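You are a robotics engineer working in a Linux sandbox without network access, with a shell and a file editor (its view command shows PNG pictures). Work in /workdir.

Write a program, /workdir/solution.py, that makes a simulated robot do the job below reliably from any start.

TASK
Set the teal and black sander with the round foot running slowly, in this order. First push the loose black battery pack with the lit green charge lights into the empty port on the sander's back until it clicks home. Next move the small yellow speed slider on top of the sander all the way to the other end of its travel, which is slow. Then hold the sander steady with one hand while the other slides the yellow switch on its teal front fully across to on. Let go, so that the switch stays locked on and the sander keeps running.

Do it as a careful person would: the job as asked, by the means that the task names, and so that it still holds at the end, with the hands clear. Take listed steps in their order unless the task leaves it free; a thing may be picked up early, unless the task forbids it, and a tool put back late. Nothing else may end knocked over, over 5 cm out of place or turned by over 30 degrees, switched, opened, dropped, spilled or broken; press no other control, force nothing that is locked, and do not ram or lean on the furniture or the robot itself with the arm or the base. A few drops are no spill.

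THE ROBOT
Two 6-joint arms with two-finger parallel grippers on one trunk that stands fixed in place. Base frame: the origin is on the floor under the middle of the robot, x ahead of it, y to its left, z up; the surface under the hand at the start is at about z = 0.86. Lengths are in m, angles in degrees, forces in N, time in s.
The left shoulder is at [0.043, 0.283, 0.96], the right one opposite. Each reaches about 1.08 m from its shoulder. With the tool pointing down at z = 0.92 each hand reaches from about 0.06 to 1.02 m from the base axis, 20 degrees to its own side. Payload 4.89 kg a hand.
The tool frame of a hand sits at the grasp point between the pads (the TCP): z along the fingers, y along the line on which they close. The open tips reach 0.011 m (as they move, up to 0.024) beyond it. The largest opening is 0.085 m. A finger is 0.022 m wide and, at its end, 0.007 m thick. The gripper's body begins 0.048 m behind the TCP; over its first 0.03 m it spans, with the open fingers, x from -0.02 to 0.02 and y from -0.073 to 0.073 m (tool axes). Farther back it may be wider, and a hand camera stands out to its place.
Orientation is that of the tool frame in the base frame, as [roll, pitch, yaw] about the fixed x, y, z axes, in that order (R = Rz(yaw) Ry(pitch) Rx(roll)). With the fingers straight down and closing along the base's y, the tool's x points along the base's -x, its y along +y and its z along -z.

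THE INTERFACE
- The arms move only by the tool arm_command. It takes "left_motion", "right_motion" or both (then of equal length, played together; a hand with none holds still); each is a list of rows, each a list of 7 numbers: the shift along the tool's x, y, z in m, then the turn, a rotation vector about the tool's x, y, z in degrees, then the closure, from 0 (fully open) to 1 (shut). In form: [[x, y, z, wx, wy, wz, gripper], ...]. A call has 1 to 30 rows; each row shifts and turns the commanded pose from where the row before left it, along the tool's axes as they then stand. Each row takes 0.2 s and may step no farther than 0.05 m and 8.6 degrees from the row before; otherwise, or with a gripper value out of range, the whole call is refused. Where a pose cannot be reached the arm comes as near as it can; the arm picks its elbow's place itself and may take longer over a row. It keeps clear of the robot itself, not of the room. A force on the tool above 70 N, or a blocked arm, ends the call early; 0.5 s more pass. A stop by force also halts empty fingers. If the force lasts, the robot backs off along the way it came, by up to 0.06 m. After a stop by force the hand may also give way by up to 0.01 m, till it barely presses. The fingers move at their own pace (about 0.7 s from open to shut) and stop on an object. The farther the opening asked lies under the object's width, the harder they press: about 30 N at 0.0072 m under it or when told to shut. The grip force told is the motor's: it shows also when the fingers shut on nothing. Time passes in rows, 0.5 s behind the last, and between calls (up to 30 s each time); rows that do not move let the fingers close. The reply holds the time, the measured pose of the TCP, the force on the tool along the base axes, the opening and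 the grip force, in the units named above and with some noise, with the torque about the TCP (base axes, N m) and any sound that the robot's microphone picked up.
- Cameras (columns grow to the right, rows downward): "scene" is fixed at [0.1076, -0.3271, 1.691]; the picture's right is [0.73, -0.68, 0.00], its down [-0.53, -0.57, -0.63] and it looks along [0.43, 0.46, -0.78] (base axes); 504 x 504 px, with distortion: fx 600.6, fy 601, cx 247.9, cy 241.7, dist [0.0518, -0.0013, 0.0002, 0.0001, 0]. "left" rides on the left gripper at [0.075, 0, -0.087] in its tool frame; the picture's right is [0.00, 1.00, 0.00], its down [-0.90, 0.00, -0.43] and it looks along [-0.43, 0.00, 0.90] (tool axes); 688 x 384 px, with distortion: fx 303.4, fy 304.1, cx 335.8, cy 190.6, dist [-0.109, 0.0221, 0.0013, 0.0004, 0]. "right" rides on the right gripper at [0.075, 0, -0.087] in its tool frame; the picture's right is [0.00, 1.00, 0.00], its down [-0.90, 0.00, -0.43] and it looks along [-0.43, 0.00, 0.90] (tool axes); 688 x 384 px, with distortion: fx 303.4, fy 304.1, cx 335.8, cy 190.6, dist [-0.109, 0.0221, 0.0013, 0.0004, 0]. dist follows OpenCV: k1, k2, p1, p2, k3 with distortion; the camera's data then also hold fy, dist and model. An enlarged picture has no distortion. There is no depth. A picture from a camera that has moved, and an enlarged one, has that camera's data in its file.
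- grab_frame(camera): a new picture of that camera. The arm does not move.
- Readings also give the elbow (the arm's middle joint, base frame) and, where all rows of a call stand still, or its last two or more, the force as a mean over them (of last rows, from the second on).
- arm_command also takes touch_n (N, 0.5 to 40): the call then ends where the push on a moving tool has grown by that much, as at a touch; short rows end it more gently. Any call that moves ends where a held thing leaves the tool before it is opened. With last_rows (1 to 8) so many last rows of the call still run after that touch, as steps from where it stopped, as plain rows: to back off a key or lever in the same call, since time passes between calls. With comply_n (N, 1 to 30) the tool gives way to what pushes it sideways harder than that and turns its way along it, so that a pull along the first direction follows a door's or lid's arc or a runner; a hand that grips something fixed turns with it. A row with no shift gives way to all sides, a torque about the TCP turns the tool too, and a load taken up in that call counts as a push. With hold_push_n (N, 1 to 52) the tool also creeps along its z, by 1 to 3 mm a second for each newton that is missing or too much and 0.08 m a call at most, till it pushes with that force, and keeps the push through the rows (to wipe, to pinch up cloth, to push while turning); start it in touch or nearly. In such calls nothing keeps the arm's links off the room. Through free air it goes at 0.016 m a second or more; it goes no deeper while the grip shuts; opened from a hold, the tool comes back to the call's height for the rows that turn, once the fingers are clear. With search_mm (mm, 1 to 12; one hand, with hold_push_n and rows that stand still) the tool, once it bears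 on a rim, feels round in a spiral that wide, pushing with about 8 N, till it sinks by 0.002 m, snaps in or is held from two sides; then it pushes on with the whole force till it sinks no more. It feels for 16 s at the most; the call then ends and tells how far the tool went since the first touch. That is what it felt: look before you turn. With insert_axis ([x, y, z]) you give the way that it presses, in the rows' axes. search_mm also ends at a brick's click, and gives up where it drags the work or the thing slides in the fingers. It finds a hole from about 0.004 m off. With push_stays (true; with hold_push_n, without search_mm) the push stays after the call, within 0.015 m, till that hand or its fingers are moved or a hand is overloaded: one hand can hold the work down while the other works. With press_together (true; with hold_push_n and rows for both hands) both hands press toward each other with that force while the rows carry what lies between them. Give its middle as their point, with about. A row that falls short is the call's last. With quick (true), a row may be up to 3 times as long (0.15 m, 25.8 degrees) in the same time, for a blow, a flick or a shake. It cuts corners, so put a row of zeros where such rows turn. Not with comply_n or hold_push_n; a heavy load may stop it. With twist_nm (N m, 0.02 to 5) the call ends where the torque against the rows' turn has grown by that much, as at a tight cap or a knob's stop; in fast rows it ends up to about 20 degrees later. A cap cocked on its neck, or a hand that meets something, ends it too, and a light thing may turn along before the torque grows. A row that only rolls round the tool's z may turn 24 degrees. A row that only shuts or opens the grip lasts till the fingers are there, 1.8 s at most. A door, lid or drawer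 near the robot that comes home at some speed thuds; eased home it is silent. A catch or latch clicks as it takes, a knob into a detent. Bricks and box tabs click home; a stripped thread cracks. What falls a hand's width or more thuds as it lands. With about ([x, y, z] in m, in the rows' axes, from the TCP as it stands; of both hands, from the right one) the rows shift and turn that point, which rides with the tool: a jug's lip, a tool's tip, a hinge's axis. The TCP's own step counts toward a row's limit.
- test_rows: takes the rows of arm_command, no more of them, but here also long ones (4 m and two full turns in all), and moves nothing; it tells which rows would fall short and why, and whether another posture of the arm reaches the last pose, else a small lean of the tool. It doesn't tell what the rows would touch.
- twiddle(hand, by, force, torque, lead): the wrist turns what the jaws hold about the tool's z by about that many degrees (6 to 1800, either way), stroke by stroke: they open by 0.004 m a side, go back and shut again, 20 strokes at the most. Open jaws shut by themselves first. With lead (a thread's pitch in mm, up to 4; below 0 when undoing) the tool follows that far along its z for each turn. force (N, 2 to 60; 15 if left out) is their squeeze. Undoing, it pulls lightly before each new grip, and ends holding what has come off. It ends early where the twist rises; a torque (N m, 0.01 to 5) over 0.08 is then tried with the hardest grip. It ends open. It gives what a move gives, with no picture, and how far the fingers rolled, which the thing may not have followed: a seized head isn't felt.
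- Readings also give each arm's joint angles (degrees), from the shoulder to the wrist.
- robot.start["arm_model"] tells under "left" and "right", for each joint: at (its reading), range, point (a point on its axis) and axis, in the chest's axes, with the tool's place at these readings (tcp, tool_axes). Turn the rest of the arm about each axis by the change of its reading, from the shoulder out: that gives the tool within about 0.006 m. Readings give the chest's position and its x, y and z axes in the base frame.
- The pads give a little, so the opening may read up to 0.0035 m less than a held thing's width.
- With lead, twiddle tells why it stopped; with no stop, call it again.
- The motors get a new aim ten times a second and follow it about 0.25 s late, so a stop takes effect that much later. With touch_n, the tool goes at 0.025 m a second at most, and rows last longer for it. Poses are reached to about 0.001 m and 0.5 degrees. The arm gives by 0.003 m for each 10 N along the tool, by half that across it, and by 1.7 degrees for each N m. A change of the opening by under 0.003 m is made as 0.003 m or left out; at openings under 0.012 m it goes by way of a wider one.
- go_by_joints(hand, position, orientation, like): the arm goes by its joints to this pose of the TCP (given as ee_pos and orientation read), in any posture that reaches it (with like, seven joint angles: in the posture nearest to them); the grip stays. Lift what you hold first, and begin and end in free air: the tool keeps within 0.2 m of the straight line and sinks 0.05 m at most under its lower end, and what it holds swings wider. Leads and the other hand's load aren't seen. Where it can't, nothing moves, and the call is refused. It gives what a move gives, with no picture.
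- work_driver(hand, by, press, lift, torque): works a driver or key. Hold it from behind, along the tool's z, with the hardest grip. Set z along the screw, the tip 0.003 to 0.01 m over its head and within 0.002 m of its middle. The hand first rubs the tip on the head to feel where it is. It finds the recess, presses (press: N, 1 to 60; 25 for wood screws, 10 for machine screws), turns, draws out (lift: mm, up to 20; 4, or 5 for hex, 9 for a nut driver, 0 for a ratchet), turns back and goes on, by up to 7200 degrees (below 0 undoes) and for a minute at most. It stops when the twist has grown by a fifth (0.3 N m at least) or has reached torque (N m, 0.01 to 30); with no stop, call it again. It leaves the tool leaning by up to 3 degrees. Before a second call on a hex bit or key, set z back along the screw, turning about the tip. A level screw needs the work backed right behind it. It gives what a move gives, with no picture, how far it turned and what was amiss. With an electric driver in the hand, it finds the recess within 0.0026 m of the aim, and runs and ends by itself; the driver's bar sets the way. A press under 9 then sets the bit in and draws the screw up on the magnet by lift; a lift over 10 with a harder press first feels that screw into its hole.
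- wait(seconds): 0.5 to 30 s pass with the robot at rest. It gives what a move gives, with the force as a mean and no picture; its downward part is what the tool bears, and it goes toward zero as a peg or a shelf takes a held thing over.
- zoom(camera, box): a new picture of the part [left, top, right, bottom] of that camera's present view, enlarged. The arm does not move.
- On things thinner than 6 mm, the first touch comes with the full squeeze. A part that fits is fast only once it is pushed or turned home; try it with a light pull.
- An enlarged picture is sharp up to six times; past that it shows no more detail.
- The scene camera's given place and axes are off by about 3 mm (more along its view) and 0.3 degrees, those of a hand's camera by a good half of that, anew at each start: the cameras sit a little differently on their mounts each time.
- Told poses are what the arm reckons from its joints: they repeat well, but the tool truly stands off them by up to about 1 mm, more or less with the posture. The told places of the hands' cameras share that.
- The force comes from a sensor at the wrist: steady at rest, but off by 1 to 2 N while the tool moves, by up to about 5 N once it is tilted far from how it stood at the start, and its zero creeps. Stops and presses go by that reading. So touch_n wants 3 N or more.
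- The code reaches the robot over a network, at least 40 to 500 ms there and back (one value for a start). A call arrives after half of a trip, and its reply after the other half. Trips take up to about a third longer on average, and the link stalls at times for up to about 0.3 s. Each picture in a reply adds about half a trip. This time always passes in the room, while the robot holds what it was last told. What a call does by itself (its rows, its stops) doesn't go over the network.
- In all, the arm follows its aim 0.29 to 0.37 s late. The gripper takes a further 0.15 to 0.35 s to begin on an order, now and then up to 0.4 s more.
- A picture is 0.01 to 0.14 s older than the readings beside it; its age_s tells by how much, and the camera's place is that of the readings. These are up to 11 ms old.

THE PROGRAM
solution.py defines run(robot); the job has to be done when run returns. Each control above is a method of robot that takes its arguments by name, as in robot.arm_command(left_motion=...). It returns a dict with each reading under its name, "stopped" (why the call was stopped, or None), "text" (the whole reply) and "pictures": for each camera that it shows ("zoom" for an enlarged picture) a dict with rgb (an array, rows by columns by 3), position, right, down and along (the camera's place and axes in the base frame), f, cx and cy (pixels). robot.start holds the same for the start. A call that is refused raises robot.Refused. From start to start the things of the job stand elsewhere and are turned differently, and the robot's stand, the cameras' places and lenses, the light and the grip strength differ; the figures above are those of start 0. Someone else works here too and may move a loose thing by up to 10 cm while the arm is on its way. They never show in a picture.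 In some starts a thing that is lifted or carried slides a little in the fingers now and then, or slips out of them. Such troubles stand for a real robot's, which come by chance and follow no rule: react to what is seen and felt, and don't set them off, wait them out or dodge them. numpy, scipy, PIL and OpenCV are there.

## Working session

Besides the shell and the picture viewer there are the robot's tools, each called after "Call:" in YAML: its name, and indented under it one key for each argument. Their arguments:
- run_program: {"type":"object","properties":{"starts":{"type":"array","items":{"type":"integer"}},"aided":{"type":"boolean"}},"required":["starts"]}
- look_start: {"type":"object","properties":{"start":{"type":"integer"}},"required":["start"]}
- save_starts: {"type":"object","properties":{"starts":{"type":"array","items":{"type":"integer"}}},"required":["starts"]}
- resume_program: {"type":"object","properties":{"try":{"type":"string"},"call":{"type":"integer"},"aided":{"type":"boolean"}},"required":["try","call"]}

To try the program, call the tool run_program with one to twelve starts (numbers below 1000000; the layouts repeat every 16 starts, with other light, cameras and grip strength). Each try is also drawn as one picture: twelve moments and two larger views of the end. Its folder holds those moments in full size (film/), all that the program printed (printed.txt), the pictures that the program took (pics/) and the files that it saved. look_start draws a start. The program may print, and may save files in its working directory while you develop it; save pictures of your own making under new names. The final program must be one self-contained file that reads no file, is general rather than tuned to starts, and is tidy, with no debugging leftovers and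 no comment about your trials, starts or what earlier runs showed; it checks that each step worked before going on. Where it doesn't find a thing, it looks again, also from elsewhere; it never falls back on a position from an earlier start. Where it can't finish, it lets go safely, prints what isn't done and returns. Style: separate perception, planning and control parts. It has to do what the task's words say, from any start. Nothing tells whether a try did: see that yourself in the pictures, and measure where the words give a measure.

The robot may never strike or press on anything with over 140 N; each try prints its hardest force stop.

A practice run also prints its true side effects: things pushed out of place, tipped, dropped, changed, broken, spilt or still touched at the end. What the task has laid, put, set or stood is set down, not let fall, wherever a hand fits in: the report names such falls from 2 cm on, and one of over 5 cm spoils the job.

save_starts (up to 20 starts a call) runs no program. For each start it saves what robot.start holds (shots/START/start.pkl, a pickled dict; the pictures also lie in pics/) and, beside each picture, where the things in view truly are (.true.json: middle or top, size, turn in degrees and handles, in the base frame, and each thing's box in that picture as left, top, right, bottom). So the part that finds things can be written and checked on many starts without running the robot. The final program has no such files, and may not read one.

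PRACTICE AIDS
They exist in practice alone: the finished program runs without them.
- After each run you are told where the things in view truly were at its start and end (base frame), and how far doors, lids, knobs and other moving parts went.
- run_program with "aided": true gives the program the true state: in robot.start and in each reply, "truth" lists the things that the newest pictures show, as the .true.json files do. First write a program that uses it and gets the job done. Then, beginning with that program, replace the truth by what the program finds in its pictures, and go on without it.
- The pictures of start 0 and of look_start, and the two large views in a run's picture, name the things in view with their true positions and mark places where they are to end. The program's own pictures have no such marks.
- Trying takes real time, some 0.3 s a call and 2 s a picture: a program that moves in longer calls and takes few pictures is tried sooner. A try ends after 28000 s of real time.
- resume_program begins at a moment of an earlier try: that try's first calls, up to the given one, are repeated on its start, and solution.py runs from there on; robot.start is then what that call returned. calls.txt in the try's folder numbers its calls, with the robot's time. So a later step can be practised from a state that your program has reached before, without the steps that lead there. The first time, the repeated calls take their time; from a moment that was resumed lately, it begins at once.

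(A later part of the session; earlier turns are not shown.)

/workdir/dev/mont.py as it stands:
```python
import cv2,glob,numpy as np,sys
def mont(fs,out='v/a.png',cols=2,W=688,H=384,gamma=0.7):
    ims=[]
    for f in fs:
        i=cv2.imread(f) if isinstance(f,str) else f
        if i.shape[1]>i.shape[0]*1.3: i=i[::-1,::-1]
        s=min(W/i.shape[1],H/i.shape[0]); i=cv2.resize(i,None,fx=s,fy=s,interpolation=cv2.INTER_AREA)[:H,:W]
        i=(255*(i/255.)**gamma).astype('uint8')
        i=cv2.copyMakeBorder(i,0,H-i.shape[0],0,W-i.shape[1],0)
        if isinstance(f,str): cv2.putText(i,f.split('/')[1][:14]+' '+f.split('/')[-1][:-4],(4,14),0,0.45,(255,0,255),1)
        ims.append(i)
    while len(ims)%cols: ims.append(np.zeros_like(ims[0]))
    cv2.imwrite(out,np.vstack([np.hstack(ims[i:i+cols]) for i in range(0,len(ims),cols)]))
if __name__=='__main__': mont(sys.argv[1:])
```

Call:
run_program:
  starts: [14]
  aided: true

```text
start 14: the program ran to its end; ended at 165 s after 76 calls; force stops 0; side effects: none; picture: runs/016_start14/film.png
truly, at the start (base frame, m): sander middle [0.653, 0.0, 0.929], turned -90.0 degrees; sander speed slider middle [0.642, -0.007, 1.002], slid to 0.014 (shut 0.0, open 0.014); sander switch middle [0.578, 0.007, 0.947], slid to 0.0 (shut 0.0, open 0.014); new sanding disc middle [0.6, -0.19, 0.861], turned 90.0 degrees; varnished door middle [0.675, 0.335, 0.869], turned 90.0 degrees; new sanding disc middle [0.75, -0.19, 0.861], turned 90.0 degrees; used sanding disc middle [0.62, 0.0, 0.861], turned 90.0 degrees; battery pack middle [0.4, 0.0, 0.882], turned 90.0 degrees; heat gun switch middle [0.9, 0.02, 1.044], slid to 0.0 (shut 0.0, open 0.024); heat gun middle [0.875, 0.008, 0.949], turned -65.0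 degrees
truly, at the end (base frame, m): sander middle [0.654, 0.0, 0.929], turned -90.0 degrees; sander speed slider middle [0.643, 0.007, 1.002], slid to 0.0 (shut 0.0, open 0.014); sander switch middle [0.579, -0.007, 0.947], slid to 0.014 (shut 0.0, open 0.014); new sanding disc middle [0.6, -0.19, 0.861], turned 90.0 degrees; battery pack middle [0.706, 0.001, 0.934], turned 91.0 degrees; used sanding disc middle [0.621, 0.0, 0.861], turned 90.0 degrees; varnished door middle [0.675, 0.335, 0.869], turned 90.0 degrees; new sanding disc middle [0.75, -0.19, 0.861], turned 90.0 degrees; heat gun switch middle [0.9, 0.02, 1.044], slid to 0.0 (shut 0.0, open 0.024)
truly, parts that move: sander speed slider slides from 0 (shut) to 14 (open) mm: 14 at the start, -0 to 14 on the way, 0 at the end; sander switch slides from 0 (shut) to 14 (open) mm: 0 at the start, 0 to 14 on the way, 14 at the end; heat gun switch slides from 0 (shut) to 24 (open) mm: 0 at the start, 0 to 0 on the way, 0 at the end
o0.032  
 62  133.6 switch_on/slide_knob/move                        l [0.5431, 0.0066, 0.967] [-179.8, 59.8, 179.2] F[-1.0, -1.1, -1.5] o0.032  
 63  135.9 switch_on/slide_knob/move                        l [0.5607, 0.0075, 0.9578] [-179.7, 60.5, 179.8] F[-0.2, -1.2, -1.7] o0.032  
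 64  139.6 switch_on/slide_knob/feel                        l [0.5598, -0.0156, 0.9584] [-179.9, 59.8, 179.7] F[-1.5, -1.3, -1.7] o0.032 heard: click stopped in row 14 (left hand): the force on the tool changed by as much as was asked; the 
 65  142.3 switch_on/slide_knob/move                        l [0.5402, -0.0055, 0.9697] [180.0, 59.8, 179.1] F[-1.2, -1.2, -2.0] o0.032  
 66  144.1 check_knob/read_knob/move                        l [0.5213, 0.0015, 0.9788] [179.5, 60.3, 179.1] F[-1.2, -1.7, -2.0] o0.032  
 67  PICTURE left read_knob/look_at_sander/view  TRUE  disc [0.621, 0.0, 0.861] 90.0 t180 sander [0.654, 0.0, 0.929] -90.0 t0 pack [0.706, 0.001, 0.934] 91.0 t0 slider 0.0 switch 0.014
        follow S [0.6229, -0.0, 0.8614] yaw -0.07 tilt [0.0, 0.0] k [8.4, -7.2] (False, True) sup 0.72
 68  146.6 switch_on/withdraw/set_opening                   r [0.6323, 0.0001, 0.9898] [179.8, 0.0, -179.9] F[1.0, -1.2, -0.4] o0.0851  
 69  149.3 switch_on/withdraw/move                          r [0.6321, 0.0001, 1.0793] [179.8, 0.0, -179.9] F[0.8, -0.6, -0.3] o0.0851  
 70  150.9 check_knob/read_knob/move                        l [0.5216, 0.0005, 0.9801] [-179.8, 59.9, -179.8] F[-0.9, -1.3, -2.4] o0.032  
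 71  PICTURE left read_knob/look_at_sander/view  TRUE  disc [0.621, 0.0, 0.861] 90.0 t180 sander [0.654, 0.0, 0.929] -90.0 t0 pack [0.706, 0.001, 0.934] 91.0 t0 slider 0.0 switch 0.014
        follow S [0.6228, 0.0001, 0.8613] yaw 1.20 tilt [-0.0, 0.0] k [7.7, -6.3] (False, True) sup 0.78
 72  154.0 let_go/withdraw/move                             l [0.453, 0.0005, 1.0197] [-179.8, 59.9, -179.8] F[-1.0, -1.0, -2.1] o0.032  
 73  158.1 let_go/move                                      l [0.4502, 0.3194, 1.1703] [-179.8, 0.1, 179.8] F[-0.9, -0.2, 0.8] o0.032  
 74  160.3 let_go/set_opening                               l [0.4503, 0.3194, 1.1703] [-179.9, 0.1, 179.8] F[-0.4, -0.8, 0.8] o0.0851  
 75  163.2 let_go/move                                      r [0.5002, -0.1202, 1.1696] [179.8, 0.0, -179.9] F[0.9, -0.6, 0.4] o0.0851  
 76  164.8 let_go/set_opening                               r [0.5004, -0.1201, 1.1695] [179.8, 0.0, -179.9] F[1.6, -0.2, 0.6] o0.0851  
The sander runs slowly.
```

```bash
cd /workdir; sed -n 7,100p runs/016_start14/printed.txt | cut -c1-200; python3 dev/mont.py $(ls runs/016_start14/pics/*.png | grep -v 000_ | tail -n +8 | sed -n '1p;3p;5p;6p;7p;8p;9p;10p')
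```

```text
        fingertips_seen B [0.5385, -0.0503, 1.171] yaw -180.00 tilt [-0.0, -0.0] k [0.0, 0.0] (False, False) sup 0.88
        find_sander S [0.6211, -0.0004, 0.8592] yaw 0.21 tilt [-0.0, 0.0] k [-6.6, 7.4] (True, True) sup 0.89
        find_battery B [0.4006, -0.0, 0.8815] yaw -0.17 tilt [-0.0, 0.0] k [0.0, 0.0] (False, False) sup 0.85
  7   15.5 seat_battery/pick_battery/move                   r [0.4013, 0.0002, 0.9522] [-180.0, 0.0, -180.0] F[1.1, -0.2, -0.8] o0.0851  
  8  PICTURE right pick_battery/battery_view/view  TRUE  disc [0.62, 0.0, 0.861] 90.0 t180 sander [0.653, 0.0, 0.929] -90.0 t0 pack [0.4, 0.0, 0.882] 90.0 t0 slider 0.014 switch 0.0
        follow B [0.4003, 0.0001, 0.8819] yaw 0.02 tilt [0.0, -0.0] k [0.0, 0.0] (False, False) sup 0.73
  9   19.8 seat_battery/pick_battery/move                   r [0.4001, -0.0001, 0.8935] [-180.0, 0.0, -180.0] F[0.6, -0.2, 0.1] o0.0851  
 10   21.9 seat_battery/pick_battery/set_opening            r [0.4001, -0.0001, 0.8936] [179.9, 0.0, -180.0] F[0.6, -0.4, 0.4] o0.0619  
 11  PICTURE right look_at_held/battery_view/view  TRUE  disc [0.62, 0.0, 0.861] 90.0 t180 sander [0.653, 0.0, 0.929] -90.0 t0 pack [0.4, 0.0, 0.882] 90.0 t0 slider 0.014 switch 0.0
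        follow_held B [0.4002, 0.0001, 0.882] yaw 0.01 tilt [0.0, 0.0] k [0.0, 0.0] (False, False) sup 0.75
 12   24.5 seat_battery/carry_to_staging/move               r [0.4004, 0.0001, 0.9115] [179.9, 0.0, -180.0] F[1.7, -0.4, -3.3] o0.0619  
 13  PICTURE left carry_to_staging/look_at_sander/view  TRUE  disc [0.62, 0.0, 0.861] 90.0 t180 sander [0.653, 0.0, 0.929] -90.0 t0 pack [0.4, 0.0, 0.9] 90.0 t0 slider 0.014 switch 0.0
        fingertips_seen B [0.4448, 0.3185, 1.1764] yaw -179.90 tilt [-0.1, -0.0] k [0.0, 0.0] (False, False) sup 0.85
        follow S [0.621, -0.0028, 0.8577] yaw -0.16 tilt [-0.0, 0.0] k [-6.0, 7.2] (False, True) sup 0.83
 14   37.0 seat_battery/carry_to_staging/move               r [0.5853, -0.1694, 0.9115] [-180.0, 0.0, -180.0] F[0.9, 0.0, -3.4] o0.0619  
 15   42.4 seat_battery/carry_to_staging/move               r [0.6795, -0.139, 0.9114] [179.9, 0.0, -180.0] F[1.0, -0.6, -3.4] o0.0619  
 16   46.2 hold_from_front/line_up/move                     l [0.49, -0.0029, 1.0575] [-180.0, 34.8, 179.8] F[0.0, -1.2, -0.7] o0.0851  
 17  PICTURE left line_up/look_at_sander/view  TRUE  disc [0.62, 0.0, 0.861] 90.0 t180 sander [0.653, 0.0, 0.929] -90.0 t0 pack [0.68, -0.139, 0.9] 90.0 t0 slider 0.014 switch 0.0
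        follow S [0.6223, -0.0003, 0.8599] yaw -0.14 tilt [-0.0, -0.0] k [-7.0, 7.4] (True, True) sup 0.82
 18   48.9 hold_from_front/line_up/move                     l [0.5415, -0.0005, 1.0192] [179.9, 60.2, 179.5] F[-0.5, -1.0, -1.6] o0.0851  
 19  PICTURE left line_up/look_at_sander/view  TRUE  disc [0.62, 0.0, 0.861] 90.0 t180 sander [0.653, 0.0, 0.929] -90.0 t0 pack [0.679, -0.139, 0.9] 90.0 t0 slider 0.014 switch 0.0
        follow S [0.6207, 0.0001, 0.8614] yaw -1.03 tilt [-0.0, 0.0] k [-6.6, 6.5] (True, True) sup 0.71
 20   53.6 hold_from_front/take_hold/move                   l [0.6009, 0.0005, 0.9845] [179.8, 60.1, 178.9] F[-0.6, -0.9, -2.1] o0.0851  
 21   55.5 hold_from_front/take_hold/set_opening            l [0.6009, 0.0006, 0.9846] [-179.7, 59.9, 179.4] F[-0.7, -0.5, -1.7] o0.07  
 22  PICTURE right look_at_held/battery_view/view  TRUE  disc [0.62, 0.0, 0.861] 90.0 t180 sander [0.653, 0.0, 0.929] -90.0 t0 pack [0.679, -0.139, 0.9] 90.0 t0 slider 0.014 switch 0.0
        follow_held B [0.6795, -0.1387, 0.8998] yaw -0.01 tilt [0.0, -0.1] k [0.0, 0.0] (False, False) sup 0.82
 23   59.9 seat_battery/bring_over_seat/move                r [0.7053, -0.1219, 0.9672] [180.0, 0.0, 178.5] F[0.8, -0.5, -3.4] o0.0619  
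 24  PICTURE right seat_battery/bring_over_seat/view  TRUE  disc [0.62, 0.0, 0.861] 90.0 t180 sander [0.653, 0.0, 0.929] -90.0 t0 pack [0.705, -0.122, 0.955] 88.0 t0 slider 0.014 switch 0.0
        follow S [0.6205, 0.0002, 0.8594] yaw 0.20 tilt [-0.0, 0.0] k [-6.6, 6.5] (False, False) sup 0.72
 25  PICTURE right look_at_held/battery_view/view  TRUE  disc [0.62, 0.0, 0.861] 90.0 t180 sander [0.653, 0.0, 0.929] -90.0 t0 pack [0.705, -0.122, 0.955] 88.0 t0 slider 0.014 switch 0.0
        follow_held B [0.7053, -0.1218, 0.9553] yaw -1.48 tilt [0.0, -0.1] k [0.0, 0.0] (False, False) sup 0.91
 26   67.3 seat_battery/bring_over_seat/move                r [0.7047, 0.0002, 0.9652] [-180.0, 0.0, -179.9] F[0.9, -0.5, -3.6] o0.0619  
 27  PICTURE right look_at_held/battery_view/view  TRUE  disc [0.62, 0.0, 0.861] 90.0 t180 sander [0.653, 0.0, 0.929] -90.0 t0 pack [0.705, 0.0, 0.954] 90.0 t0 slider 0.014 switch 0.0
        follow_held B [0.7046, 0.0003, 0.9537] yaw 0.11 tilt [0.1, -0.1] k [0.0, 0.0] (False, False) sup 0.82
 28  PICTURE right bring_over_seat/look_at_sander/view  TRUE  disc [0.62, 0.0, 0.861] 90.0 t180 sander [0.653, 0.0, 0.929] -90.0 t0 pack [0.705, 0.0, 0.954] 90.0 t0 slider 0.014 switch 0.0
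        follow S [0.6202, -0.0, 0.8591] yaw 0.45 tilt [0.0, 0.0] k [-7.1, 6.5] (True, False) sup 0.84
 29   70.3 press_home/place/move                            r [0.7054, 0.0004, 0.9505] [180.0, 0.0, -179.4] F[0.9, 0.1, -3.2] o0.0619  
 30   72.2 seat_battery/press_home/feel                     r [0.7056, 0.0, 0.9467] [180.0, 0.0, -179.4] F[0.5, -0.9, -2.1] o0.0619  stopped in row 5 (right hand): the force on the tool changed by as 
 31   73.7 seat_battery/press_home/nudge                    r [0.7056, 0.0, 0.9466] [180.0, 0.0, -179.4] F[0.5, -0.7, 1.7] o0.0619  
 32   75.3 seat_battery/press_home/nudge                    r [0.7056, 0.0, 0.9465] [180.0, 0.0, -179.4] F[0.4, -0.8, 6.3] o0.0619  
 33   76.8 seat_battery/press_home/nudge                    r [0.7057, 0.0, 0.9464] [179.9, 0.1, -179.4] F[-0.2, -1.2, 10.0] o0.0619  
 34   78.4 seat_battery/press_home/nudge                    r [0.7057, 0.0, 0.9464] [179.9, 0.1, -179.4] F[-0.8, -1.6, 13.8] o0.0619  
 35   79.9 seat_battery/press_home/nudge                    r [0.7053, 0.0002, 0.9453] [-180.0, 0.2, -179.4] F[-0.8, -3.7, 16.1] o0.0619 heard: snap 
 36   81.8 seat_battery/press_home/nudge                    r [0.7052, 0.0002, 0.9454] [-180.0, 0.1, -179.4] F[0.2, -1.2, -1.7] o0.0619  
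 37   83.6 seat_battery/holds_against_pull/nudge            r [0.7061, 0.0006, 0.947] [180.0, 0.5, -179.3] F[-0.5, -2.0, -13.4] o0.0619  
 38   85.3 seat_battery/holds_against_pull/nudge            r [0.7062, 0.0002, 0.9458] [180.0, 0.0, -179.4] F[2.8, -1.5, -5.3] o0.0619  
 39   87.5 seat_battery/set_opening                         r [0.7055, 0.001, 0.9456] [179.6, -0.3, -179.4] F[1.4, -1.0, -0.5] o0.0805  
 40   90.0 seat_battery/move                                r [0.7056, 0.0011, 0.995] [179.6, -0.3, -179.4] F[1.1, -0.8, -0.1] o0.0805  
 41   92.8 slide_knob/read_knob/move                        r [0.6423, 0.0004, 1.0667] [180.0, 0.0, -179.4] F[0.7, -0.5, 0.1] o0.0805  
 42  PICTURE right read_knob/look_at_sander/view  TRUE  disc [0.621, 0.0, 0.861] 90.0 t180 sander [0.654, 0.0, 0.929] -90.0 t0 pack [0.706, 0.0, 0.934] 91.0 t0 slider 0.014 switch 0.0
        follow S [0.6202, 0.0001, 0.8603] yaw 1.07 tilt [0.0, 0.0] k [-7.1, 7.7] (True, True) sup 0.81
 43   95.5 set_speed/slide_knob/set_opening                 r [0.6425, 0.0004, 1.0666] [180.0, 0.0, -179.4] F[0.9, -0.6, 0.1] o0.0324  
 44   97.4 set_speed/slide_knob/move                        r [0.6418, -0.0064, 1.0433] [180.0, 0.0, -179.4] F[0.2, 0.0, 0.1] o0.0324  
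 45  100.0 set_speed/slide_knob/move                        r [0.643, -0.0069, 1.0214] [180.0, 0.0, -178.9] F[1.3, -0.7, -0.0] o0.0324  
 46  103.9 set_speed/slide_knob/feel                        r [0.642, 0.0171, 1.0224] [-179.5, -0.1, -179.0] F[1.0, -1.9, -0.1] o0.0328 heard: click stopped in row 16 (right hand): the force on the to
 47  106.7 set_speed/slide_knob/move                        r [0.6419, 0.0076, 1.0478] [179.5, 0.3, -178.5] F[0.4, -1.0, 0.0] o0.0324  
 48  108.4 check_knob/read_knob/move                        r [0.6423, 0.0012, 1.0681] [-179.5, -0.1, -179.0] F[0.6, -0.2, 0.5] o0.0324  
 49  PICTURE right read_knob/look_at_sander/view  TRUE  disc [0.621, 0.0, 0.861] 90.0 t180 sander [0.654, 0.0, 0.929] -90.0 t0 pack [0.706, 0.001, 0.934] 91.0 t0 slider -0.0 switch 0.0
        follow S [0.6202, 0.0004, 0.8602] yaw 0.40 tilt [0.0, 0.0] k [7.0, 6.8] (True, True) sup 0.79
 50  110.9 switch_on/withdraw/set_opening                   l [0.602, 0.001, 0.9846] [-179.7, 59.8, 179.7] F[-0.5, -1.2, -1.8] o0.0851  
 51  113.5 switch_on/withdraw/move                          l [0.5327, 0.0022, 1.0248] [-179.6, 59.8, 179.7] F[-1.1, -1.1, -1.7] o0.0851  
 52  116.0 switch_on/set_opening                            r [0.6423, 0.0013, 1.068] [-179.6, -0.1, -179.0] F[0.8, -0.2, 0.2] o0.0851  
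 53  117.6 switch_on/line_up/move                           r [0.6325, -0.0001, 1.0605] [179.7, 0.0, -179.5] F[1.3, -0.1, 0.0] o0.0851  
 54  PICTURE right line_up/look_at_sander/view  TRUE  disc [0.621, 0.0, 0.861] 90.0 t180 sander [0.654, 0.0, 0.929] -90.0 t0 pack [0.706, 0.001, 0.934] 91.0 t0 slider 0.0 switch 0.0
        follow S [0.6207, 0.0002, 0.86] yaw -0.07 tilt [0.0, 0.0] k [7.1, 7.1] (True, True) sup 0.82
 55  122.5 switch_on/take_hold/move                         r [0.6323, -0.0001, 0.9891] [179.7, 0.0, -180.0] F[1.2, -0.5, 0.4] o0.0851  
 56  124.6 switch_on/take_hold/set_opening                  r [0.6323, 0.0002, 0.9896] [179.8, 0.0, -180.0] F[1.1, -0.3, 0.0] o0.0716  
 57  126.2 switch_on/line_up/move                           l [0.5312, 0.0005, 1.0238] [179.7, 60.2, 179.7] F[-1.0, -1.0, -1.5] o0.0851  
 58  PICTURE left line_up/look_at_sander/view  TRUE  disc [0.621, 0.0, 0.861] 90.0 t180 sander [0.654, 0.0, 0.929] -90.0 t0 pack [0.706, 0.001, 0.934] 91.0 t0 slider 0.0 switch 0.0
        follow S [0.6207, 0.0004, 0.8615] yaw -1.05 tilt [0.0, 0.0] k [7.7, 6.3] (False, True) sup 0.74
 59  128.9 slide_knob/read_knob/move                        l [0.5193, 0.0024, 0.98] [-179.8, 59.8, 179.2] F[-0.9, -0.7, -1.9] o0.0851  
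 60  PICTURE left read_knob/look_at_sander/view  TRUE  disc [0.621, 0.0, 0.861] 90.0 t180 sander [0.654, 0.0, 0.929] -90.0 t0 pack [0.706, 0.001, 0.934] 91.0 t0 slider 0.0 switch 0.0
        follow S [0.6227, 0.0002, 0.8616] yaw -0.63 tilt [0.0, 0.0] k [10.1, 6.5] (False, True) sup 0.77
 61  131.6 switch_on/slide_knob/set_opening                 l [0.5193, 0.0024, 0.9801] [-179.8, 59.8, 179.2] F[-0.9, -0.7, -1.7] o0.032  
 62  133.6 switch_on/slide_knob/move                        l [0.5431, 0.0066, 0.967] [-179.8, 59.8, 179.2] F[-1.0, -1.1, -1.5] o0.032  
 63  135.9 switch_on/slide_knob/move                        l [0.5607, 0.0075, 0.9578] [-179.7, 60.5, 179.8] F[-0.2, -1.2, -1.7] o0.032  
 64  139.6 switch_on/slide_knob/feel                        l [0.5598, -0.0156, 0.9584] [-179.9, 59.8, 179.7] F[-1.5, -1.3, -1.7] o0.032 heard: click stopped in row 14 (left hand): the force on the to
 65  142.3 switch_on/slide_knob/move                        l [0.5402, -0.0055, 0.9697] [180.0, 59.8, 179.1] F[-1.2, -1.2, -2.0] o0.032  
 66  144.1 check_knob/read_knob/move                        l [0.5213, 0.0015, 0.9788] [179.5, 60.3, 179.1] F[-1.2, -1.7, -2.0] o0.032  
 67  PICTURE left read_knob/look_at_sander/view  TRUE  disc [0.621, 0.0, 0.861] 90.0 t180 sander [0.654, 0.0, 0.929] -90.0 t0 pack [0.706, 0.001, 0.934] 91.0 t0 slider 0.0 switch 0.014
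        follow S [0.6229, -0.0, 0.8614] yaw -0.07 tilt [0.0, 0.0] k [8.4, -7.2] (False, True) sup 0.72
 68  146.6 switch_on/withdraw/set_opening                   r [0.6323, 0.0001, 0.9898] [179.8, 0.0, -179.9] F[1.0, -1.2, -0.4] o0.0851  
 69  149.3 switch_on/withdraw/move                          r [0.6321, 0.0001, 1.0793] [179.8, 0.0, -179.9] F[0.8, -0.6, -0.3] o0.0851  
 70  150.9 check_knob/read_knob/move                        l [0.5216, 0.0005, 0.9801] [-179.8, 59.9, -179.8] F[-0.9, -1.3, -2.4] o0.032  
 71  PICTURE left read_knob/look_at_sander/view  TRUE  disc [0.621, 0.0, 0.861] 90.0 t180 sander [0.654, 0.0, 0.929] -90.0 t0 pack [0.706, 0.001, 0.934] 91.0 t0 slider 0.0 switch 0.014
        follow S [0.6228, 0.0001, 0.8613] yaw 1.20 tilt [-0.0, 0.0] k [7.7, -6.3] (False, True) sup 0.78
 72  154.0 let_go/withdraw/move                             l [0.453, 0.0005, 1.0197] [-179.8, 59.9, -179.8] F[-1.0, -1.0, -2.1] o0.032  
 73  158.1 let_go/move                                      l [0.4502, 0.3194, 1.1703] [-179.8, 0.1, 179.8] F[-0.9, -0.2, 0.8] o0.032  
 74  160.3 let_go/set_opening                               l [0.4503, 0.3194, 1.1703] [-179.9, 0.1, 179.8] F[-0.4, -0.8, 0.8] o0.0851  
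 75  163.2 let_go/move                                      r [0.5002, -0.1202, 1.1696] [179.8, 0.0, -179.9] F[0.9, -0.6, 0.4] o0.0851  
 76  164.8 let_go/set_opening                               r [0.5004, -0.1201, 1.1695] [179.8, 0.0, -179.9] F[1.6, -0.2, 0.6] o0.0851  
The sander runs slowly.
```

View /workdir/v/a.png

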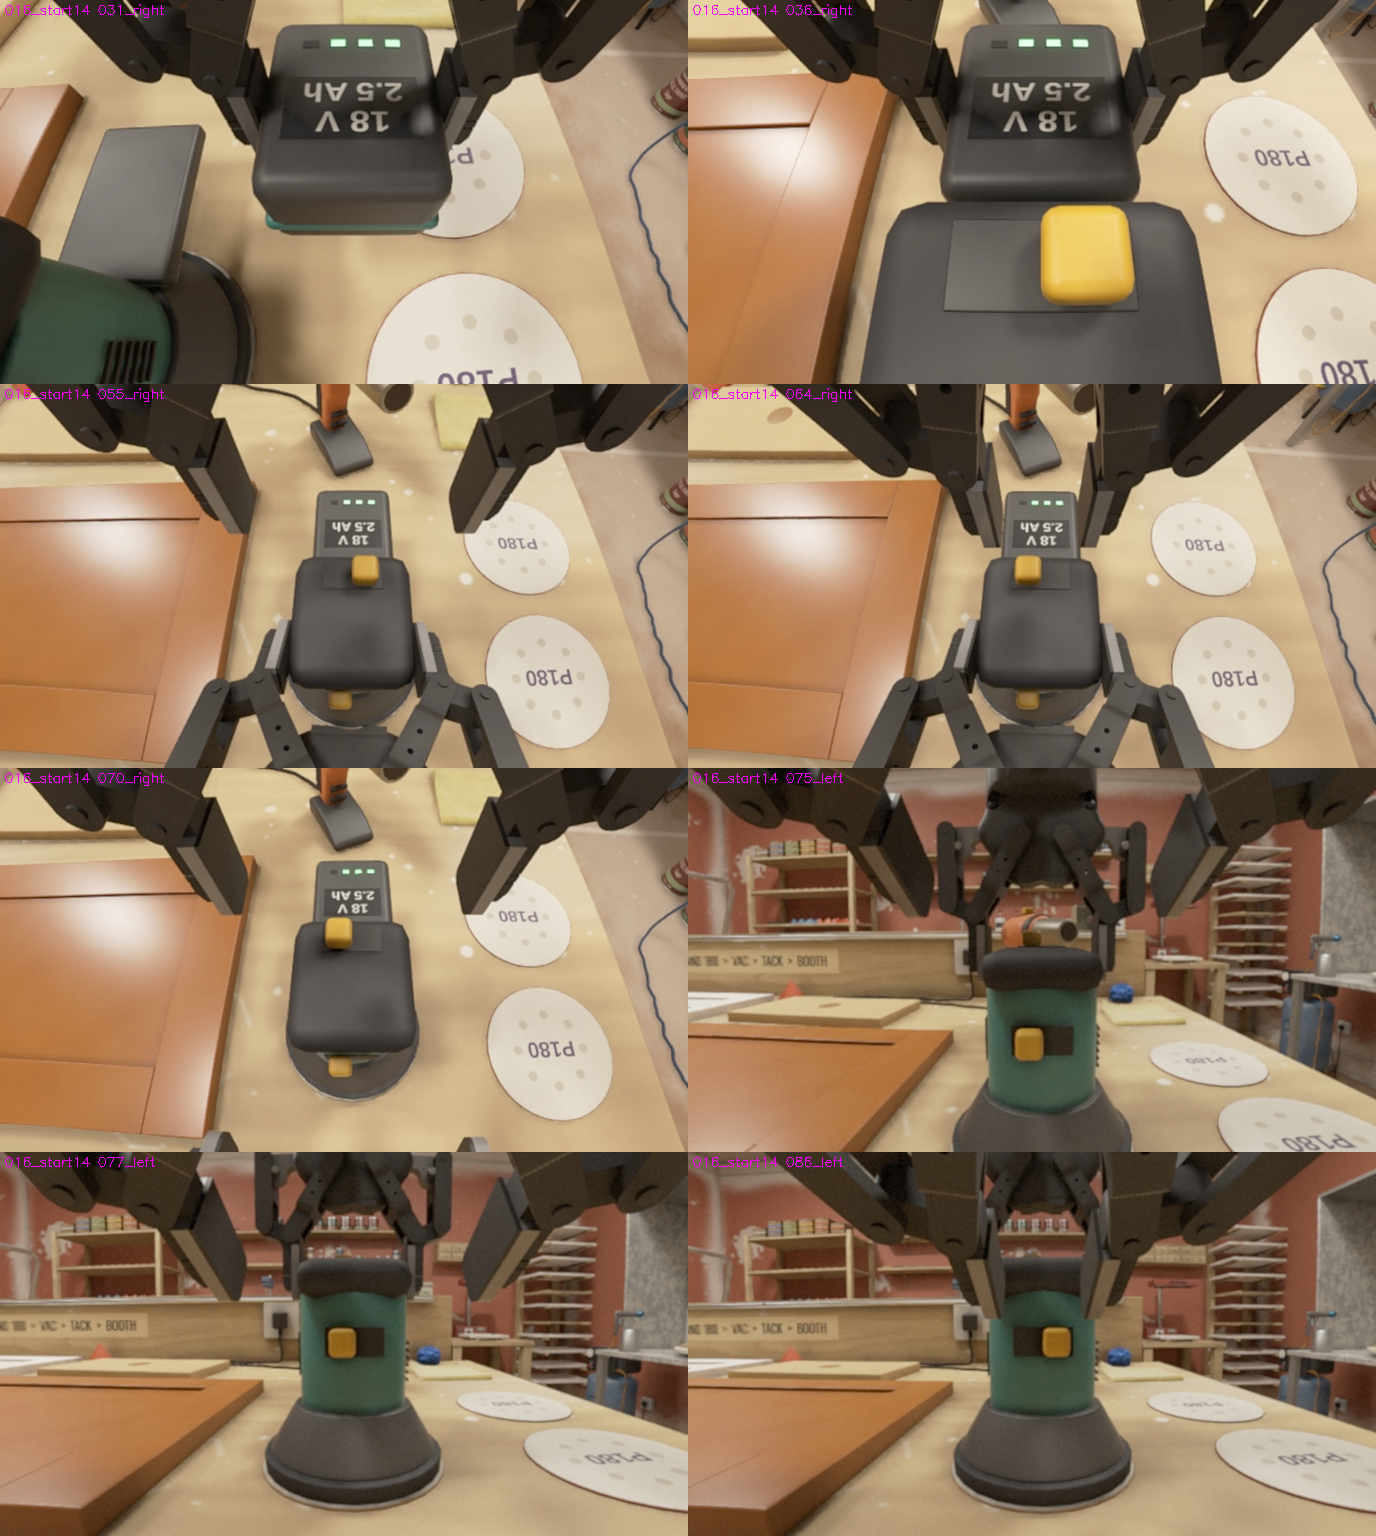

